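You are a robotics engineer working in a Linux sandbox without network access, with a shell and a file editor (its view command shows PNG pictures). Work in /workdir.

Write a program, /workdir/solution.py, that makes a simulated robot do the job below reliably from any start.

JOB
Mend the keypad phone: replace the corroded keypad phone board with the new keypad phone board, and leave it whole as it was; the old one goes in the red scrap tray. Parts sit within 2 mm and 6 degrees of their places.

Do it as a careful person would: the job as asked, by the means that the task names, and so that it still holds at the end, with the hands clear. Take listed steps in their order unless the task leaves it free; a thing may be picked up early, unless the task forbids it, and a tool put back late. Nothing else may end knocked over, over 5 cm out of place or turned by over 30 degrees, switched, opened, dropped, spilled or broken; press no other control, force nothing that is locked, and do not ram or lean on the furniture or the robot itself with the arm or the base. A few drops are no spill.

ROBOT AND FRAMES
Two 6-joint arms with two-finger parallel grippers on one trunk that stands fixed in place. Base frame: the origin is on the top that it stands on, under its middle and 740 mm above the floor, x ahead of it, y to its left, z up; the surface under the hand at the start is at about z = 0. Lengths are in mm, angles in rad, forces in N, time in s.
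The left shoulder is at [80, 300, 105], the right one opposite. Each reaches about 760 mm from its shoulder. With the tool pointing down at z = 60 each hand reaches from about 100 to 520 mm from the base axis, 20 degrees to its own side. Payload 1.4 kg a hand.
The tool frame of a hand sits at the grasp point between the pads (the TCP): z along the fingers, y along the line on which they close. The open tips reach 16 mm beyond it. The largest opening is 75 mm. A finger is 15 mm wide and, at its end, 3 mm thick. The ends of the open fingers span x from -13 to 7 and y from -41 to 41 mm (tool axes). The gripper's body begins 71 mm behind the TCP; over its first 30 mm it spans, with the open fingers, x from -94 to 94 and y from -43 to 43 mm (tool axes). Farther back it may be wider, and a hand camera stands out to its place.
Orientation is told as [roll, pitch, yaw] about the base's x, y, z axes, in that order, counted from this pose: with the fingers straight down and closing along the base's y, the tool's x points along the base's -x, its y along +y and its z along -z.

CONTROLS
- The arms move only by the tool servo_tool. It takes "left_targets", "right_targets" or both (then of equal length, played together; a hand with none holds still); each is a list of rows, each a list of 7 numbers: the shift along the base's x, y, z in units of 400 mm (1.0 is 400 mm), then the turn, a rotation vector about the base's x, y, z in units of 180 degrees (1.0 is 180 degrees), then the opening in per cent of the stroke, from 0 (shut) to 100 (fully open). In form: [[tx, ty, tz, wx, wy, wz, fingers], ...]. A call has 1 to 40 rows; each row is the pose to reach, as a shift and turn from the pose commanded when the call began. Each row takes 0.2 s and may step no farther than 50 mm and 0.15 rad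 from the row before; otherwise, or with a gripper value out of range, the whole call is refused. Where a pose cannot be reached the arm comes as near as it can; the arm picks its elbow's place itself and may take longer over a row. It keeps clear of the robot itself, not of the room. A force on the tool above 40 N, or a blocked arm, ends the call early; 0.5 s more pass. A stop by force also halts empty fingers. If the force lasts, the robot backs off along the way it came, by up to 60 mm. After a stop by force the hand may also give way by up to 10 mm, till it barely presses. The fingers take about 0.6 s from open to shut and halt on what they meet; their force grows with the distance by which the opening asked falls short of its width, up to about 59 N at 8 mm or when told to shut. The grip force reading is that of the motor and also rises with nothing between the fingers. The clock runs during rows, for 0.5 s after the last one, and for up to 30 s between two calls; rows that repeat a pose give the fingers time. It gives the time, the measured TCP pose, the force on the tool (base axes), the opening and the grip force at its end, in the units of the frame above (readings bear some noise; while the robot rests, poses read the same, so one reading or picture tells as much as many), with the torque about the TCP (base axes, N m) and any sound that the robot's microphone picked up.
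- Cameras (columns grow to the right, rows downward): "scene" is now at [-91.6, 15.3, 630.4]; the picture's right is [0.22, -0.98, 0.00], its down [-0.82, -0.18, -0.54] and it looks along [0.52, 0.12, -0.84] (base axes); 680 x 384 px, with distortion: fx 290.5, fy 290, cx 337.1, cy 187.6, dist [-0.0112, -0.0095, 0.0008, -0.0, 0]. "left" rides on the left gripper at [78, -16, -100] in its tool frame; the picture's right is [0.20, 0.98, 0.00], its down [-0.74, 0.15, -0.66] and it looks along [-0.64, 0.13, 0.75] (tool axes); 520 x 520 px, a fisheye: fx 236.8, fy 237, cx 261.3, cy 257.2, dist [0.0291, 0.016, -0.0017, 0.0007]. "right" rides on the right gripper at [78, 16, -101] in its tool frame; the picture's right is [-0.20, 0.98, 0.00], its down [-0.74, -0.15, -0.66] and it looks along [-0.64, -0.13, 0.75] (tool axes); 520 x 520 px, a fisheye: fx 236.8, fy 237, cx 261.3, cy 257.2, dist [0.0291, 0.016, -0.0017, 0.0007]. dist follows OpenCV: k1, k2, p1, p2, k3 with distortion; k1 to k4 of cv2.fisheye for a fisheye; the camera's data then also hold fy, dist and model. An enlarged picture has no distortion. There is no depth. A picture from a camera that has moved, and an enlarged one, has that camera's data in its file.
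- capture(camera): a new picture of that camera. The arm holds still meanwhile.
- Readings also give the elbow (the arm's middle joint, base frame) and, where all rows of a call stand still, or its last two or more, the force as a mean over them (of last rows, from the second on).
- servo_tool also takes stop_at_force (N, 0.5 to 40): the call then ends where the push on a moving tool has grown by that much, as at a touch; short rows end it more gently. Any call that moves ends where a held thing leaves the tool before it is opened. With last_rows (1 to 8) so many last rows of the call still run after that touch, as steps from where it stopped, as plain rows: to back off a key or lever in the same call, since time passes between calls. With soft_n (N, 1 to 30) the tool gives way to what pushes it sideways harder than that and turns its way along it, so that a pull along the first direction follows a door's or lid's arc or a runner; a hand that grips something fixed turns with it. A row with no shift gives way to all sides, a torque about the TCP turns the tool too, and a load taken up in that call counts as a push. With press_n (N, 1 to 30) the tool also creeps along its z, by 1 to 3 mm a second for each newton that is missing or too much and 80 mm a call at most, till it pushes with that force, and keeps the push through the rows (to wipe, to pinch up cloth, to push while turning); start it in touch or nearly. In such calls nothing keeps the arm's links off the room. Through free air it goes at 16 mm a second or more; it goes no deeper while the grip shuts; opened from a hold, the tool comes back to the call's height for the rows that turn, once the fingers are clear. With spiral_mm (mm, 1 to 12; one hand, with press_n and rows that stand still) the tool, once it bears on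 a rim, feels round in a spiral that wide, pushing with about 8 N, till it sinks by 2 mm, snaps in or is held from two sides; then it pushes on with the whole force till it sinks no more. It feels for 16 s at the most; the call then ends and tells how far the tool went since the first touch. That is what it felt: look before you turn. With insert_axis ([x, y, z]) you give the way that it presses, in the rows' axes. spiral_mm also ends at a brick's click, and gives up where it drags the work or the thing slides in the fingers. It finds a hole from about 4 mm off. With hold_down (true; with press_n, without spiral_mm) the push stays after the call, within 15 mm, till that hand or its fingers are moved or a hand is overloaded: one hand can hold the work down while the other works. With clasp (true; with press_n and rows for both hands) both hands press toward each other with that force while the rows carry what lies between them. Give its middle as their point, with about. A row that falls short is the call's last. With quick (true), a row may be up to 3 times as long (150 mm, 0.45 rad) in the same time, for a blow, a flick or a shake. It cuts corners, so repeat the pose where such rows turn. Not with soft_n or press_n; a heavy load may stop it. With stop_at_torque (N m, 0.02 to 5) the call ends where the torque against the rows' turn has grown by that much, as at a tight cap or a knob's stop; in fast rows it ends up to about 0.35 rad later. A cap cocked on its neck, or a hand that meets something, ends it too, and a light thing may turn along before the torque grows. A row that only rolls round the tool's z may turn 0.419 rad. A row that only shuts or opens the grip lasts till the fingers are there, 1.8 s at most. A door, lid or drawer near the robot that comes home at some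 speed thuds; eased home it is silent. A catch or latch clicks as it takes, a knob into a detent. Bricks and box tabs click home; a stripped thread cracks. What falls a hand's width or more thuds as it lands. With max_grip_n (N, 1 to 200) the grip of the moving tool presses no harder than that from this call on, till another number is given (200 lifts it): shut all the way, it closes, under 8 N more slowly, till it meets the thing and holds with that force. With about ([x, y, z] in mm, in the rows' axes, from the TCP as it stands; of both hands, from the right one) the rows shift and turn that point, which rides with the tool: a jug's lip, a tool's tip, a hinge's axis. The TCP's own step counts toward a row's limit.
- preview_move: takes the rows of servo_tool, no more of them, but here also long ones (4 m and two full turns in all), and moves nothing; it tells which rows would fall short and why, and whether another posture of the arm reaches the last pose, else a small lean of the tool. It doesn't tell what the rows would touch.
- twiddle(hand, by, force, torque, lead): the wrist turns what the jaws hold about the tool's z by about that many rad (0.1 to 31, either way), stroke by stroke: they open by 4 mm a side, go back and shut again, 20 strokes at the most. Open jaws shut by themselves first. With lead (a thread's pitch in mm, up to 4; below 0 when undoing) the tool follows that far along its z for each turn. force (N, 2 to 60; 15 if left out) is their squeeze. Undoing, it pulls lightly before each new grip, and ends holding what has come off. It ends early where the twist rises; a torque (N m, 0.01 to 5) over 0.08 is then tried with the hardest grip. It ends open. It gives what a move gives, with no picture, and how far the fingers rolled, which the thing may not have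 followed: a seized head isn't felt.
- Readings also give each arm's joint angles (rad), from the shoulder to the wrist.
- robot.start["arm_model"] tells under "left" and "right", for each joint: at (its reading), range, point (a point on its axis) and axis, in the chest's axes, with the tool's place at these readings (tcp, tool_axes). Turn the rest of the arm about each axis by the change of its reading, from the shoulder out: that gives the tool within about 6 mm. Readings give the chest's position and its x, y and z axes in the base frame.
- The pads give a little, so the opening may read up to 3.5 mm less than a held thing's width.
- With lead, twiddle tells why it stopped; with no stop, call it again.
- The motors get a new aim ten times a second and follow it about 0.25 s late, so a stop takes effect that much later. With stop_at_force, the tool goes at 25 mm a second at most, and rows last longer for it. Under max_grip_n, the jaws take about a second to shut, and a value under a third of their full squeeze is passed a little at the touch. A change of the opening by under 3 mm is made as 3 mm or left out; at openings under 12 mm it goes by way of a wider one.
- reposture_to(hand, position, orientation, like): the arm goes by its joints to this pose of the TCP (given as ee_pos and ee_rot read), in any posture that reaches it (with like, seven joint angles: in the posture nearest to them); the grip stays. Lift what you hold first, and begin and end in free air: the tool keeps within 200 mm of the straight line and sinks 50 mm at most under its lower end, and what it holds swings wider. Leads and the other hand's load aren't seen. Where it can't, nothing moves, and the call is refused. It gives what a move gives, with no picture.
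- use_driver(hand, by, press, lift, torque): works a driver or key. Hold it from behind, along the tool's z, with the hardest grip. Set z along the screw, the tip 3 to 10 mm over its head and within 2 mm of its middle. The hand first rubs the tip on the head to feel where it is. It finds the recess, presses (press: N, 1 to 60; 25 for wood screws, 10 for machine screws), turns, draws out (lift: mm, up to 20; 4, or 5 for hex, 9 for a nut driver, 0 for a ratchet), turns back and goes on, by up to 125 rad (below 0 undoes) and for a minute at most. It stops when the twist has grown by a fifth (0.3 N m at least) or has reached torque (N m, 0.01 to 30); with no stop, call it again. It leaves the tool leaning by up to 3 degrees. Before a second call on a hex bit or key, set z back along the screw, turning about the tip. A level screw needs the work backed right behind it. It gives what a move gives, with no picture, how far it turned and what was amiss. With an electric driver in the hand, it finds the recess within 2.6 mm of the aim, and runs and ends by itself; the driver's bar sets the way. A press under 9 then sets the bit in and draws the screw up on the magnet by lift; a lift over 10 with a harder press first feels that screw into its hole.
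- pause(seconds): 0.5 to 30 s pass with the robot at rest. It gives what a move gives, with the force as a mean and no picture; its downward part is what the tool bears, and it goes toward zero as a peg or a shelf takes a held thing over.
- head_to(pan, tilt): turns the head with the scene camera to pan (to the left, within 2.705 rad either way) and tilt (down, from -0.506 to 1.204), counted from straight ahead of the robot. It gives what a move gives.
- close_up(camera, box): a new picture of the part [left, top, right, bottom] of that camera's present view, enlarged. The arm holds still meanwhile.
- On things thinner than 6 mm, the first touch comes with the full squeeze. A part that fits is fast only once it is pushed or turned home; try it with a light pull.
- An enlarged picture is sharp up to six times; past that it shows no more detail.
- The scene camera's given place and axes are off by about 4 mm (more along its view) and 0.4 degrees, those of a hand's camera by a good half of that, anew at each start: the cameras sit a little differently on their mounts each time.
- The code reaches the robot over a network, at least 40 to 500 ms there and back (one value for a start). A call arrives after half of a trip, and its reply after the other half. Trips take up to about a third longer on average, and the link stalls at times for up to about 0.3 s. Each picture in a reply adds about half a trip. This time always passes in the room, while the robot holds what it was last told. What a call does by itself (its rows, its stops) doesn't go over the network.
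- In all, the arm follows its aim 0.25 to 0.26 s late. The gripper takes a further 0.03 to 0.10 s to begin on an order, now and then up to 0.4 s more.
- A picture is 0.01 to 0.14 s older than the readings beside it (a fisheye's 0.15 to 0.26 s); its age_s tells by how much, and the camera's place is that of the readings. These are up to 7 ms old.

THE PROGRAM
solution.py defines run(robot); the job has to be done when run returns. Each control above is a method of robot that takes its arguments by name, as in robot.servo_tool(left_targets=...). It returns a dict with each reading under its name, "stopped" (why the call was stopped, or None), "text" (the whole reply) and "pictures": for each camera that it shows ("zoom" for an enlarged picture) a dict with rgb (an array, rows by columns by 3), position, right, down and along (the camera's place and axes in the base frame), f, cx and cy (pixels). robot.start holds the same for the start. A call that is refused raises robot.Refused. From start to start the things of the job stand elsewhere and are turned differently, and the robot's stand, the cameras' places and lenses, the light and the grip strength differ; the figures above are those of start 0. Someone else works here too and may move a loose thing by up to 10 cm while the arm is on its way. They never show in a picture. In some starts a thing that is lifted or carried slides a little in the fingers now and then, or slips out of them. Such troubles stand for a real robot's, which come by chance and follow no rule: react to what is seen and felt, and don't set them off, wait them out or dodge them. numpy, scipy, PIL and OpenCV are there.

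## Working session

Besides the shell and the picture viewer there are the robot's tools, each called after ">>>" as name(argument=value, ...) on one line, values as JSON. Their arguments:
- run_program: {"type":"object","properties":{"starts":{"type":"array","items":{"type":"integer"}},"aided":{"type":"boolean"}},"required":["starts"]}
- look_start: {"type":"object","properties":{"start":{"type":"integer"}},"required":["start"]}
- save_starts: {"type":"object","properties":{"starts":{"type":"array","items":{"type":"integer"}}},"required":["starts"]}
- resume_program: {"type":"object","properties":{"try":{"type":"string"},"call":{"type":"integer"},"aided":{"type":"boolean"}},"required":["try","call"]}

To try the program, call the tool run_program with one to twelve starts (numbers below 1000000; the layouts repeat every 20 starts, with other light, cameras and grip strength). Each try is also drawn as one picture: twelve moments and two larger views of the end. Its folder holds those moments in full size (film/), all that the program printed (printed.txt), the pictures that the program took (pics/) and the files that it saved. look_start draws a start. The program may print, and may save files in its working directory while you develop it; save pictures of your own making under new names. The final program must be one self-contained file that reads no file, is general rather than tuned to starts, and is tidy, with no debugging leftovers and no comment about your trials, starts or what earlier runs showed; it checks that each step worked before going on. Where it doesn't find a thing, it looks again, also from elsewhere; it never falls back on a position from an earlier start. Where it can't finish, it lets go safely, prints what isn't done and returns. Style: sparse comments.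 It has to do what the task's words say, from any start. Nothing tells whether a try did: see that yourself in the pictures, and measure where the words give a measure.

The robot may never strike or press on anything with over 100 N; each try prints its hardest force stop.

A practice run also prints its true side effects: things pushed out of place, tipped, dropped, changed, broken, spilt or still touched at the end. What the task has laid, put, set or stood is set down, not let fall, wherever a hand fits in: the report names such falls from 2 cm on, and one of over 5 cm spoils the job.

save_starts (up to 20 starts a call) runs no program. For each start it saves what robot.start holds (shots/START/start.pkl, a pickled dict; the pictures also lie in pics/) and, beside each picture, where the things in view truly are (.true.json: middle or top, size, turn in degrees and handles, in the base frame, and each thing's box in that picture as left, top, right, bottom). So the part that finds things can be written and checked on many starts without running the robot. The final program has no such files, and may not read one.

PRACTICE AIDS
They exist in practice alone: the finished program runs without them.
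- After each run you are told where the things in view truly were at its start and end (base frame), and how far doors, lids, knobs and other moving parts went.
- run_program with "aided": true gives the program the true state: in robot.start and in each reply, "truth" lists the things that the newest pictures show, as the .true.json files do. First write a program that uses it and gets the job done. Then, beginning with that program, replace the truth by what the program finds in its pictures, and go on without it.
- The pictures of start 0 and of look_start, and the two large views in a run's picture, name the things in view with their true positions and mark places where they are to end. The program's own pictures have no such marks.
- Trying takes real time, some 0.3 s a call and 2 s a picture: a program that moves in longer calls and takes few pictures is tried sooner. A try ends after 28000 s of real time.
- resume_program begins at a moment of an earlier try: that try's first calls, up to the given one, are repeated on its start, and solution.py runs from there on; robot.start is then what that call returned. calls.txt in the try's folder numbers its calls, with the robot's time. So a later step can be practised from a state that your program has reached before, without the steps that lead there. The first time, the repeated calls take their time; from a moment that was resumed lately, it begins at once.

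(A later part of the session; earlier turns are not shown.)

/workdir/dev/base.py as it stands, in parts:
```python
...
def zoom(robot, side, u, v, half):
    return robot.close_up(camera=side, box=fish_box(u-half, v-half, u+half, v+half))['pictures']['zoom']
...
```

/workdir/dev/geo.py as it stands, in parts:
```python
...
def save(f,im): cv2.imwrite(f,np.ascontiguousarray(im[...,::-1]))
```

>>> run_program(starts=[314643,326064,337485,348906,360327,371748,383169,394590,406011,417432])

```text
start 314643: the program ran to its end; ended at 449 s after 202 calls; force stops 0; side effects: none; picture: runs/058_start314643/film.png
truly, at the start (base frame, mm): phone clamp middle [409.0, 55.0, 18.0], turned -70.0 degrees; new keypad phone board middle [318.0, 261.0, 15.0], turned -88.0 degrees; blue front shell middle [409.0, 55.0, 22.0], turned -70.0 degrees; black middle frame middle [409.0, 55.0, 26.0], turned -70.0 degrees; blue battery cover middle [409.0, 55.0, 31.0], turned -70.0 degrees; red scrap tray inside top [336.0, -179.0, 8.0], turned -88.0 degrees; red scrap tray middle [336.0, -179.0, 14.0], turned -88.0 degrees; water damage lesson board middle [345.0, 92.0, 7.0], turned -88.0 degrees; leaflet middle [635.0, 100.0, 133.0], turned -90.0 degrees
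truly, at the end (base frame, mm): phone clamp middle [408.0, 55.0, 18.0], turned -70.0 degrees; new keypad phone board middle [408.0, 55.0, 24.0], turned -70.0 degrees; blue front shell middle [408.0, 55.0, 22.0], turned -70.0 degrees; black middle frame middle [408.0, 55.0, 26.0], turned -70.0 degrees; blue battery cover middle [408.0, 55.0, 31.0], turned -70.0 degrees; corroded keypad phone board middle [335.0, -180.0, 10.0], turned -87.0 degrees; red scrap tray inside top [336.0, -179.0, 8.0], turned -88.0 degrees; red scrap tray middle [336.0, -179.0, 14.0], turned -88.0 degrees; water damage lesson board middle [345.0, 92.0, 7.0], turned -88.0 degrees; leaflet middle [635.0, 100.0, 133.0], turned -90.0 degrees
The phone is mended.

start 326064: the program ran to its end; ended at 429 s after 196 calls; force stops 0; side effects: none; picture: runs/058_start326064/film.png
truly, at the start (base frame, mm): phone clamp middle [331.0, 88.0, 18.0], turned -55.0 degrees; new keypad phone board middle [340.0, 300.0, 15.0], turned -90.0 degrees; blue front shell middle [331.0, 88.0, 22.0], turned -55.0 degrees; black middle frame middle [331.0, 88.0, 26.0], turned -55.0 degrees; blue battery cover middle [331.0, 88.0, 31.0], turned -55.0 degrees; red scrap tray inside top [343.0, -140.0, 8.0], turned -90.0 degrees; water damage lesson board middle [361.0, 130.0, 7.0], turned -90.0 degrees; red scrap tray middle [343.0, -140.0, 14.0], turned -90.0 degrees; leaflet middle [642.0, 174.0, 133.0], turned -90.0 degrees
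truly, at the end (base frame, mm): phone clamp middle [331.0, 89.0, 18.0], turned -54.0 degrees; new keypad phone board middle [330.0, 89.0, 24.0], turned -54.0 degrees; blue front shell middle [331.0, 89.0, 22.0], turned -54.0 degrees; black middle frame middle [331.0, 89.0, 26.0], turned -54.0 degrees; blue battery cover middle [331.0, 89.0, 31.0], turned -54.0 degrees; corroded keypad phone board middle [342.0, -142.0, 10.0], turned -90.0 degrees; red scrap tray inside top [343.0, -140.0, 8.0], turned -90.0 degrees; water damage lesson board middle [361.0, 130.0, 7.0], turned -90.0 degrees; red scrap tray middle [343.0, -140.0, 14.0], turned -90.0 degrees; leaflet middle [642.0, 174.0, 133.0], turned -90.0 degrees
The phone is mended.

start 337485: the program ran to its end; ended at 342 s after 172 calls; force stops 0; side effects: none; picture: runs/058_start337485/film.png
truly, at the start (base frame, mm): phone clamp middle [365.0, 175.0, 18.0], turned -79.0 degrees; new keypad phone board middle [281.0, 371.0, 15.0], turned -90.0 degrees; blue front shell middle [365.0, 175.0, 22.0], turned -79.0 degrees; black middle frame middle [365.0, 175.0, 26.0], turned -79.0 degrees; blue battery cover middle [365.0, 175.0, 31.0], turned -79.0 degrees; red scrap tray inside top [279.0, -69.0, 8.0], turned -90.0 degrees; water damage lesson board middle [300.0, 201.0, 7.0], turned -90.0 degrees; leaflet middle [583.0, 259.0, 133.0], turned -89.0 degrees; red scrap tray middle [279.0, -69.0, 14.0], turned -90.0 degrees
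truly, at the end (base frame, mm): phone clamp middle [365.0, 175.0, 18.0], turned -79.0 degrees; new keypad phone board middle [365.0, 175.0, 24.0], turned -78.0 degrees; blue front shell middle [365.0, 175.0, 22.0], turned -79.0 degrees; black middle frame middle [365.0, 175.0, 26.0], turned -78.0 degrees; blue battery cover middle [365.0, 175.0, 31.0], turned -78.0 degrees; corroded keypad phone board middle [278.0, -67.0, 10.0], turned -90.0 degrees; red scrap tray inside top [279.0, -68.0, 8.0], turned -90.0 degrees; water damage lesson board middle [300.0, 201.0, 7.0], turned -90.0 degrees; leaflet middle [583.0, 259.0, 133.0], turned -89.0 degrees; red scrap tray middle [279.0, -68.0, 14.0], turned -90.0 degrees
The phone is mended.

start 348906: the program ran to its end; ended at 516 s after 195 calls; force stops 0; side effects: none; picture: runs/058_start348906/film.png
truly, at the start (base frame, mm): phone clamp middle [393.0, 69.0, 18.0], turned -109.0 degrees; new keypad phone board middle [339.0, 322.0, 15.0], turned -91.0 degrees; blue front shell middle [393.0, 69.0, 22.0], turned -109.0 degrees; black middle frame middle [393.0, 69.0, 26.0], turned -109.0 degrees; blue battery cover middle [393.0, 69.0, 31.0], turned -109.0 degrees; red scrap tray inside top [330.0, -118.0, 8.0], turned -91.0 degrees; water damage lesson board middle [355.0, 152.0, 7.0], turned -91.0 degrees; red scrap tray middle [330.0, -118.0, 14.0], turned -91.0 degrees; leaflet middle [638.0, 77.0, 133.0], turned -91.0 degrees
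truly, at the end (base frame, mm): phone clamp middle [394.0, 71.0, 18.0], turned -109.0 degrees; new keypad phone board middle [394.0, 71.0, 24.0], turned -109.0 degrees; blue front shell middle [394.0, 71.0, 22.0], turned -109.0 degrees; black middle frame middle [394.0, 71.0, 26.0], turned -109.0 degrees; blue battery cover middle [394.0, 71.0, 31.0], turned -109.0 degrees; corroded keypad phone board middle [329.0, -119.0, 10.0], turned -91.0 degrees; red scrap tray inside top [330.0, -118.0, 8.0], turned -91.0 degrees; water damage lesson board middle [355.0, 152.0, 7.0], turned -91.0 degrees; red scrap tray middle [330.0, -118.0, 14.0], turned -91.0 degrees; leaflet middle [638.0, 77.0, 133.0], turned -91.0 degrees
The phone is mended.

start 360327: the program ran to its end; ended at 369 s after 165 calls; force stops 0; side effects: none; picture: runs/058_start360327/film.png
truly, at the start (base frame, mm): phone clamp middle [367.0, 154.0, 18.0], turned -132.0 degrees; new keypad phone board middle [329.0, 299.0, 15.0], turned -89.0 degrees; blue front shell middle [367.0, 154.0, 22.0], turned -132.0 degrees; black middle frame middle [367.0, 154.0, 26.0], turned -132.0 degrees; blue battery cover middle [367.0, 154.0, 31.0], turned -132.0 degrees; red scrap tray inside top [337.0, -141.0, 8.0], turned -89.0 degrees; red scrap tray middle [337.0, -141.0, 14.0], turned -89.0 degrees; water damage lesson board middle [352.0, 130.0, 7.0], turned -89.0 degrees; leaflet middle [635.0, 150.0, 133.0], turned -90.0 degrees
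truly, at the end (base frame, mm): phone clamp middle [367.0, 154.0, 18.0], turned -132.0 degrees; new keypad phone board middle [367.0, 154.0, 24.0], turned -133.0 degrees; blue front shell middle [367.0, 154.0, 22.0], turned -132.0 degrees; black middle frame middle [367.0, 154.0, 26.0], turned -132.0 degrees; blue battery cover middle [367.0, 155.0, 31.0], turned -132.0 degrees; corroded keypad phone board middle [337.0, -142.0, 10.0], turned -89.0 degrees; red scrap tray inside top [337.0, -141.0, 8.0], turned -89.0 degrees; water damage lesson board middle [352.0, 130.0, 7.0], turned -89.0 degrees; red scrap tray middle [337.0, -141.0, 14.0], turned -89.0 degrees; leaflet middle [635.0, 150.0, 133.0], turned -90.0 degrees
The phone is mended.

start 371748: the program ran to its end; ended at 441 s after 189 calls; force stops 0; side effects: none; picture: runs/058_start371748/film.png
truly, at the start (base frame, mm): phone clamp middle [323.0, 82.0, 18.0], turned -108.0 degrees; new keypad phone board middle [339.0, 322.0, 15.0], turned -91.0 degrees; blue front shell middle [323.0, 82.0, 22.0], turned -108.0 degrees; black middle frame middle [323.0, 82.0, 26.0], turned -108.0 degrees; blue battery cover middle [323.0, 82.0, 31.0], turned -108.0 degrees; red scrap tray inside top [335.0, -118.0, 8.0], turned -91.0 degrees; water damage lesson board middle [357.0, 151.0, 7.0], turned -91.0 degrees; red scrap tray middle [335.0, -118.0, 14.0], turned -91.0 degrees; leaflet middle [635.0, 150.0, 133.0], turned -90.0 degrees
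truly, at the end (base frame, mm): phone clamp middle [323.0, 82.0, 18.0], turned -108.0 degrees; new keypad phone board middle [323.0, 82.0, 24.0], turned -108.0 degrees; blue front shell middle [323.0, 82.0, 22.0], turned -108.0 degrees; black middle frame middle [323.0, 82.0, 26.0], turned -108.0 degrees; blue battery cover middle [323.0, 82.0, 31.0], turned -108.0 degrees; corroded keypad phone board middle [333.0, -119.0, 10.0], turned -91.0 degrees; red scrap tray inside top [335.0, -118.0, 8.0], turned -91.0 degrees; water damage lesson board middle [357.0, 152.0, 7.0], turned -91.0 degrees; red scrap tray middle [335.0, -118.0, 14.0], turned -91.0 degrees; leaflet middle [635.0, 150.0, 133.0], turned -90.0 degrees
The phone is mended.

start 383169: the program ran to its end; ended at 644 s after 256 calls; force stops 0; side effects: none; picture: runs/058_start383169/film.png
truly, at the start (base frame, mm): phone clamp middle [336.0, 150.0, 18.0], turned -70.0 degrees; new keypad phone board middle [322.0, 271.0, 15.0], turned -88.0 degrees; blue front shell middle [336.0, 150.0, 22.0], turned -70.0 degrees; black middle frame middle [336.0, 150.0, 26.0], turned -70.0 degrees; blue battery cover middle [336.0, 150.0, 31.0], turned -70.0 degrees; red scrap tray inside top [334.0, -169.0, 8.0], turned -88.0 degrees; red scrap tray middle [334.0, -169.0, 14.0], turned -88.0 degrees; water damage lesson board middle [347.0, 101.0, 7.0], turned -88.0 degrees; leaflet middle [642.0, 136.0, 133.0], turned -91.0 degrees
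truly, at the end (base frame, mm): phone clamp middle [336.0, 150.0, 18.0], turned -70.0 degrees; new keypad phone board middle [336.0, 150.0, 24.0], turned -70.0 degrees; blue front shell middle [336.0, 150.0, 22.0], turned -70.0 degrees; black middle frame middle [336.0, 150.0, 26.0], turned -70.0 degrees; blue battery cover middle [336.0, 150.0, 31.0], turned -70.0 degrees; corroded keypad phone board middle [335.0, -166.0, 10.0], turned -88.0 degrees; red scrap tray inside top [334.0, -169.0, 8.0], turned -88.0 degrees; red scrap tray middle [334.0, -169.0, 14.0], turned -88.0 degrees; water damage lesson board middle [346.0, 101.0, 7.0], turned -88.0 degrees; leaflet middle [642.0, 136.0, 133.0], turned -91.0 degrees
the left arm was cut short (stopped in row 10 (left hand): the held thing left the tool; the commanded pose is now the measured one); trying again
the left arm was cut short (stopped in row 6 (left hand): the held thing left the tool; the commanded pose is now the measured one); trying again
The phone is mended.

start 394590: the program ran to its end; ended at 602 s after 293 calls; force stops 0; side effects: none; picture: runs/058_start394590/film.png
truly, at the start (base frame, mm): phone clamp middle [352.0, 86.0, 18.0], turned -79.0 degrees; new keypad phone board middle [325.0, 341.0, 15.0], turned -89.0 degrees; blue front shell middle [352.0, 86.0, 22.0], turned -79.0 degrees; black middle frame middle [352.0, 86.0, 26.0], turned -79.0 degrees; blue battery cover middle [352.0, 86.0, 31.0], turned -79.0 degrees; red scrap tray inside top [333.0, -98.0, 8.0], turned -89.0 degrees; water damage lesson board middle [348.0, 172.0, 7.0], turned -89.0 degrees; red scrap tray middle [333.0, -98.0, 14.0], turned -89.0 degrees; leaflet middle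 [635.0, 200.0, 133.0], turned -90.0 degrees
truly, at the end (base frame, mm): phone clamp middle [352.0, 87.0, 18.0], turned -79.0 degrees; new keypad phone board middle [351.0, 86.0, 24.0], turned -79.0 degrees; blue front shell middle [352.0, 87.0, 22.0], turned -79.0 degrees; black middle frame middle [352.0, 87.0, 26.0], turned -79.0 degrees; blue battery cover middle [352.0, 87.0, 31.0], turned -79.0 degrees; corroded keypad phone board middle [331.0, -98.0, 10.0], turned -89.0 degrees; red scrap tray inside top [333.0, -98.0, 8.0], turned -89.0 degrees; water damage lesson board middle [348.0, 172.0, 7.0], turned -89.0 degrees; red scrap tray middle [333.0, -98.0, 14.0], turned -89.0 degrees; leaflet middle [635.0, 200.0, 133.0], turned -90.0 degrees
the left arm was cut short (stopped in row 1 (left hand): the held thing left the tool; the commanded pose is now the measured one); trying again
the fingers find no room beside the cover; trying again
the left arm was cut short (stopped in row 5 (left hand): the held thing left the tool; the commanded pose is now the measured one); trying again
The phone is mended.

start 406011: the program ran to its end; ended at 370 s after 176 calls; force stops 0; side effects: none; picture: runs/058_start406011/film.png
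truly, at the start (base frame, mm): phone clamp middle [346.0, 30.0, 18.0], turned -83.0 degrees; new keypad phone board middle [338.0, 276.0, 15.0], turned -90.0 degrees; blue front shell middle [346.0, 30.0, 22.0], turned -83.0 degrees; black middle frame middle [346.0, 30.0, 26.0], turned -83.0 degrees; blue battery cover middle [346.0, 30.0, 31.0], turned -83.0 degrees; red scrap tray inside top [334.0, -164.0, 8.0], turned -90.0 degrees; red scrap tray middle [334.0, -164.0, 14.0], turned -90.0 degrees; water damage lesson board middle [356.0, 105.0, 7.0], turned -90.0 degrees; leaflet middle [639.0, 98.0, 133.0], turned -91.0 degrees
truly, at the end (base frame, mm): phone clamp middle [346.0, 30.0, 18.0], turned -83.0 degrees; new keypad phone board middle [346.0, 29.0, 24.0], turned -83.0 degrees; blue front shell middle [346.0, 30.0, 22.0], turned -83.0 degrees; black middle frame middle [346.0, 30.0, 26.0], turned -82.0 degrees; blue battery cover middle [346.0, 30.0, 31.0], turned -82.0 degrees; corroded keypad phone board middle [331.0, -165.0, 10.0], turned -90.0 degrees; red scrap tray inside top [334.0, -164.0, 8.0], turned -90.0 degrees; red scrap tray middle [334.0, -164.0, 14.0], turned -90.0 degrees; water damage lesson board middle [356.0, 105.0, 7.0], turned -90.0 degrees; leaflet middle [639.0, 98.0, 133.0], turned -91.0 degrees
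The phone is mended.

start 417432: the program ran to its end; ended at 380 s after 182 calls; force stops 0; side effects: none; picture: runs/058_start417432/film.png
truly, at the start (base frame, mm): phone clamp middle [402.0, 68.0, 18.0], turned -128.0 degrees; new keypad phone board middle [328.0, 307.0, 15.0], turned -91.0 degrees; blue front shell middle [402.0, 68.0, 22.0], turned -128.0 degrees; black middle frame middle [402.0, 68.0, 26.0], turned -128.0 degrees; blue battery cover middle [402.0, 68.0, 31.0], turned -128.0 degrees; red scrap tray inside top [323.0, -133.0, 8.0], turned -91.0 degrees; water damage lesson board middle [346.0, 137.0, 7.0], turned -91.0 degrees; red scrap tray middle [323.0, -133.0, 14.0], turned -91.0 degrees; leaflet middle [635.0, 144.0, 133.0], turned -91.0 degrees
truly, at the end (base frame, mm): phone clamp middle [402.0, 68.0, 18.0], turned -128.0 degrees; new keypad phone board middle [402.0, 68.0, 24.0], turned -127.0 degrees; blue front shell middle [402.0, 68.0, 22.0], turned -128.0 degrees; black middle frame middle [402.0, 68.0, 26.0], turned -128.0 degrees; blue battery cover middle [402.0, 68.0, 31.0], turned -128.0 degrees; corroded keypad phone board middle [320.0, -132.0, 10.0], turned -91.0 degrees; red scrap tray inside top [323.0, -133.0, 8.0], turned -91.0 degrees; water damage lesson board middle [346.0, 137.0, 7.0], turned -91.0 degrees; red scrap tray middle [323.0, -133.0, 14.0], turned -91.0 degrees; leaflet middle [635.0, 144.0, 133.0], turned -91.0 degrees
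the left arm was cut short (stopped in row 14 (left hand): the held thing left the tool; the commanded pose is now the measured one); trying again
The phone is mended.
```

```bash
cd /workdir && cmp solution.py runs/058_start417432/solution.py && echo same && python3 -c "
from PIL import Image, ImageDraw
import glob
runs=sorted(glob.glob('runs/05[78]_*'))
W=Image.new('RGB',(5*380,4*380))
for k,r in enumerate(runs):
    z=sorted(glob.glob(r+'/pics/*zoom.png'))[-1]
    W.paste(Image.open(z).convert('RGB').resize((170,170)),((k%5)*380+105,(k//5)*380+210))
    f=Image.open(r+'/film.png').convert('RGB').crop((960,410,1280,590)).resize((376,210))
    W.paste(f,((k%5)*380,(k//5)*380)); ImageDraw.Draw(W).text(((k%5)*380+4,(k//5)*380+215),r.split('start')[1])
W.save('pics/m.png')
"; grep -c "held thing left" runs/05[78]_*/printed.txt | grep -v ':0'; grep -l "shell came" runs/05[78]_*/printed.txt
```

```text
same
runs/057_start303222/printed.txt:1
runs/058_start383169/printed.txt:2
runs/058_start394590/printed.txt:2
runs/058_start417432/printed.txt:1
```

View /workdir/pics/m.png

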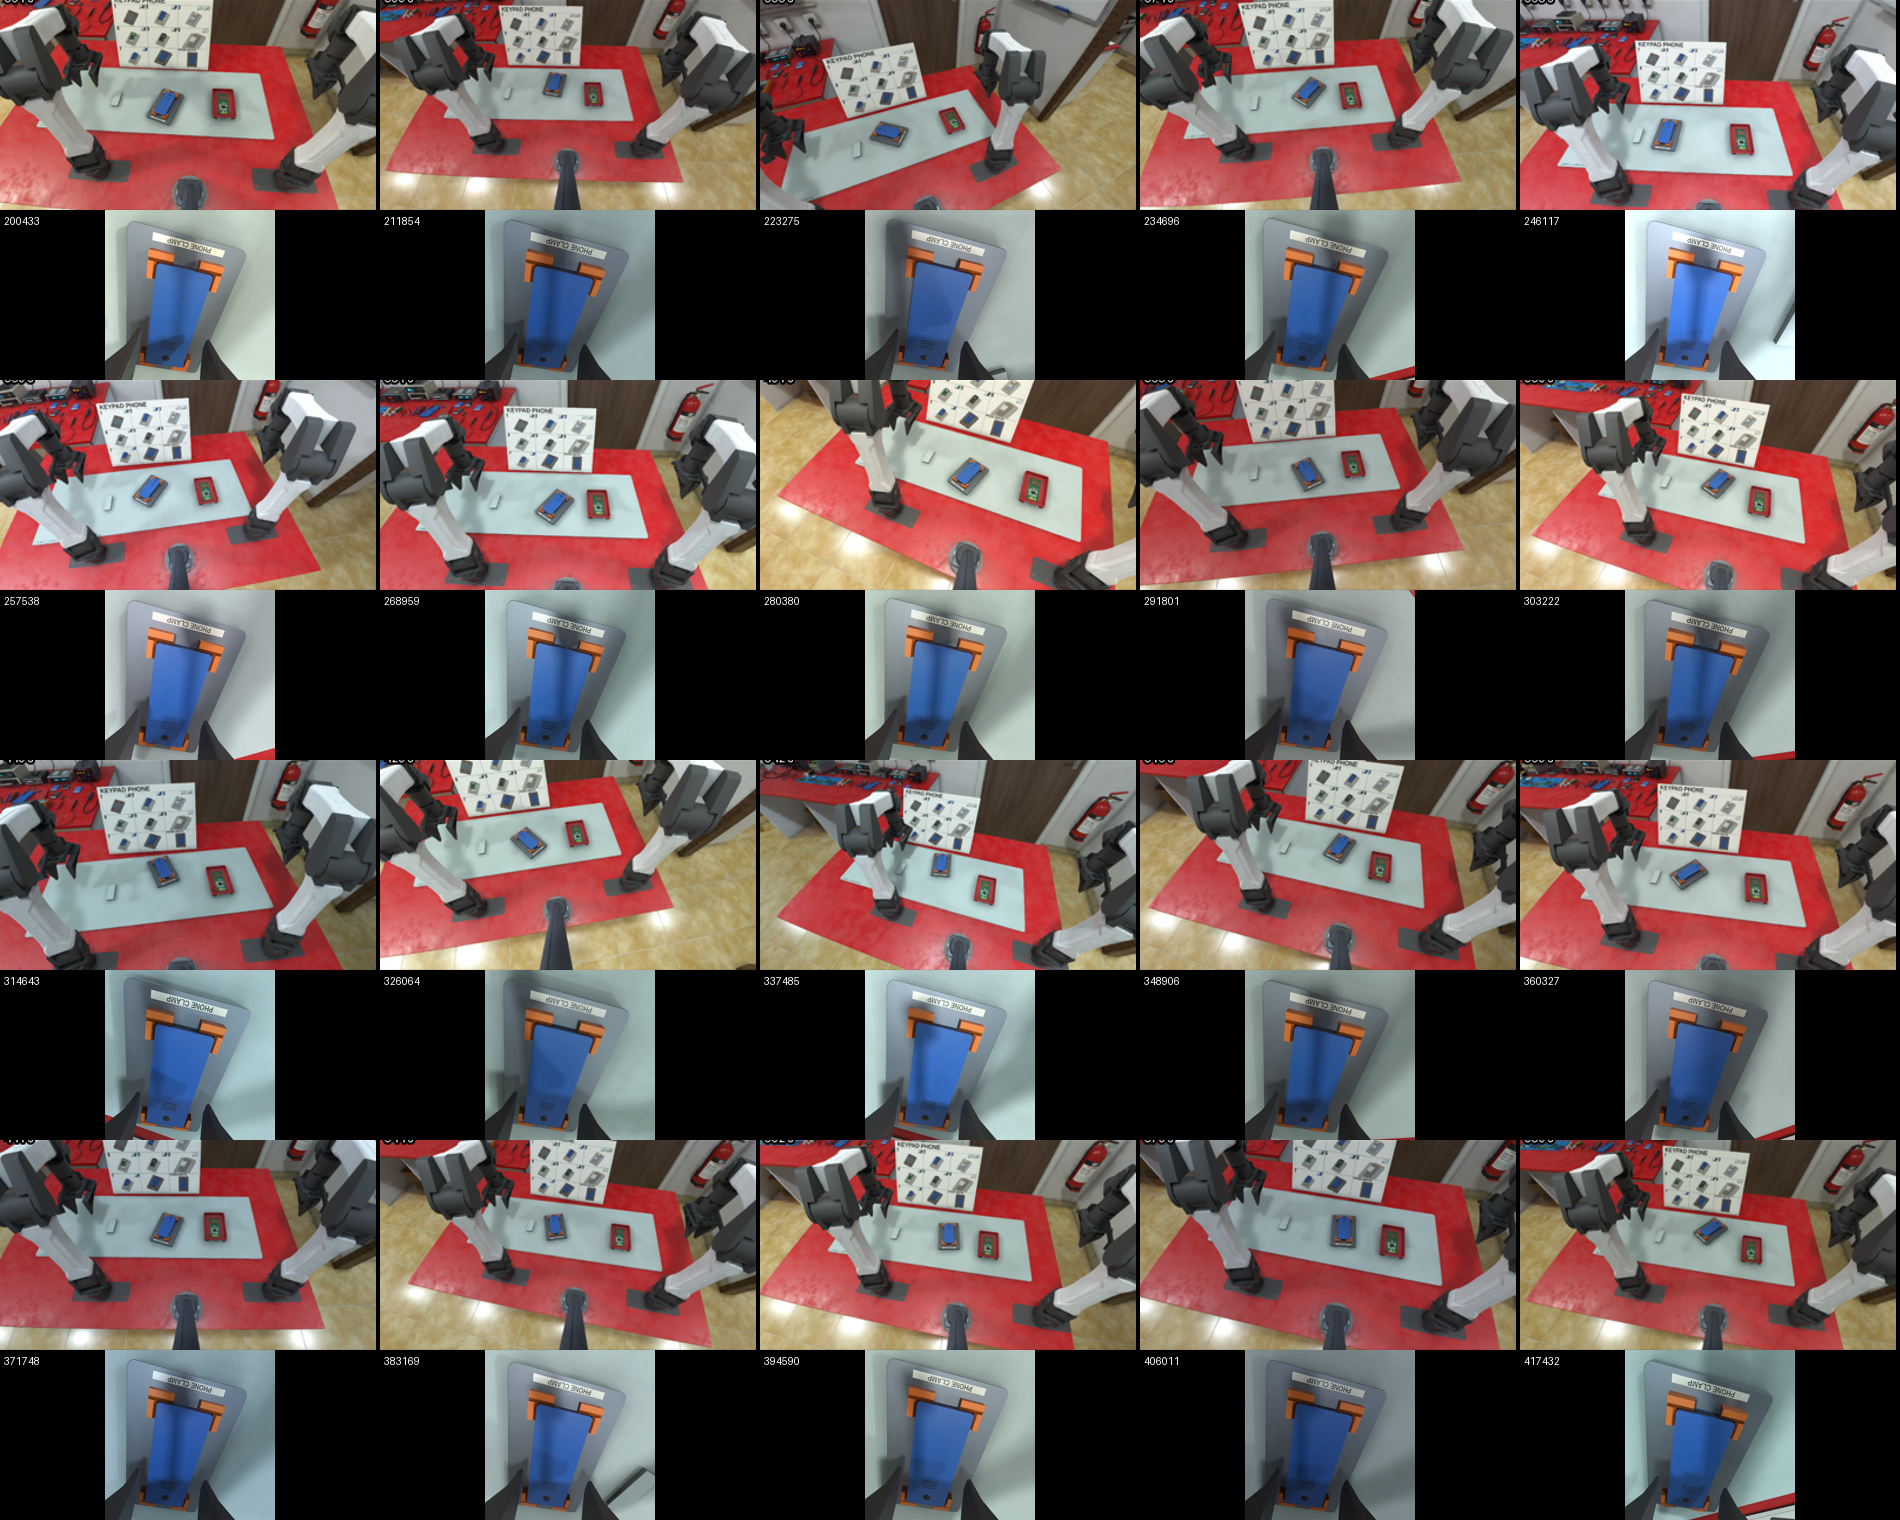

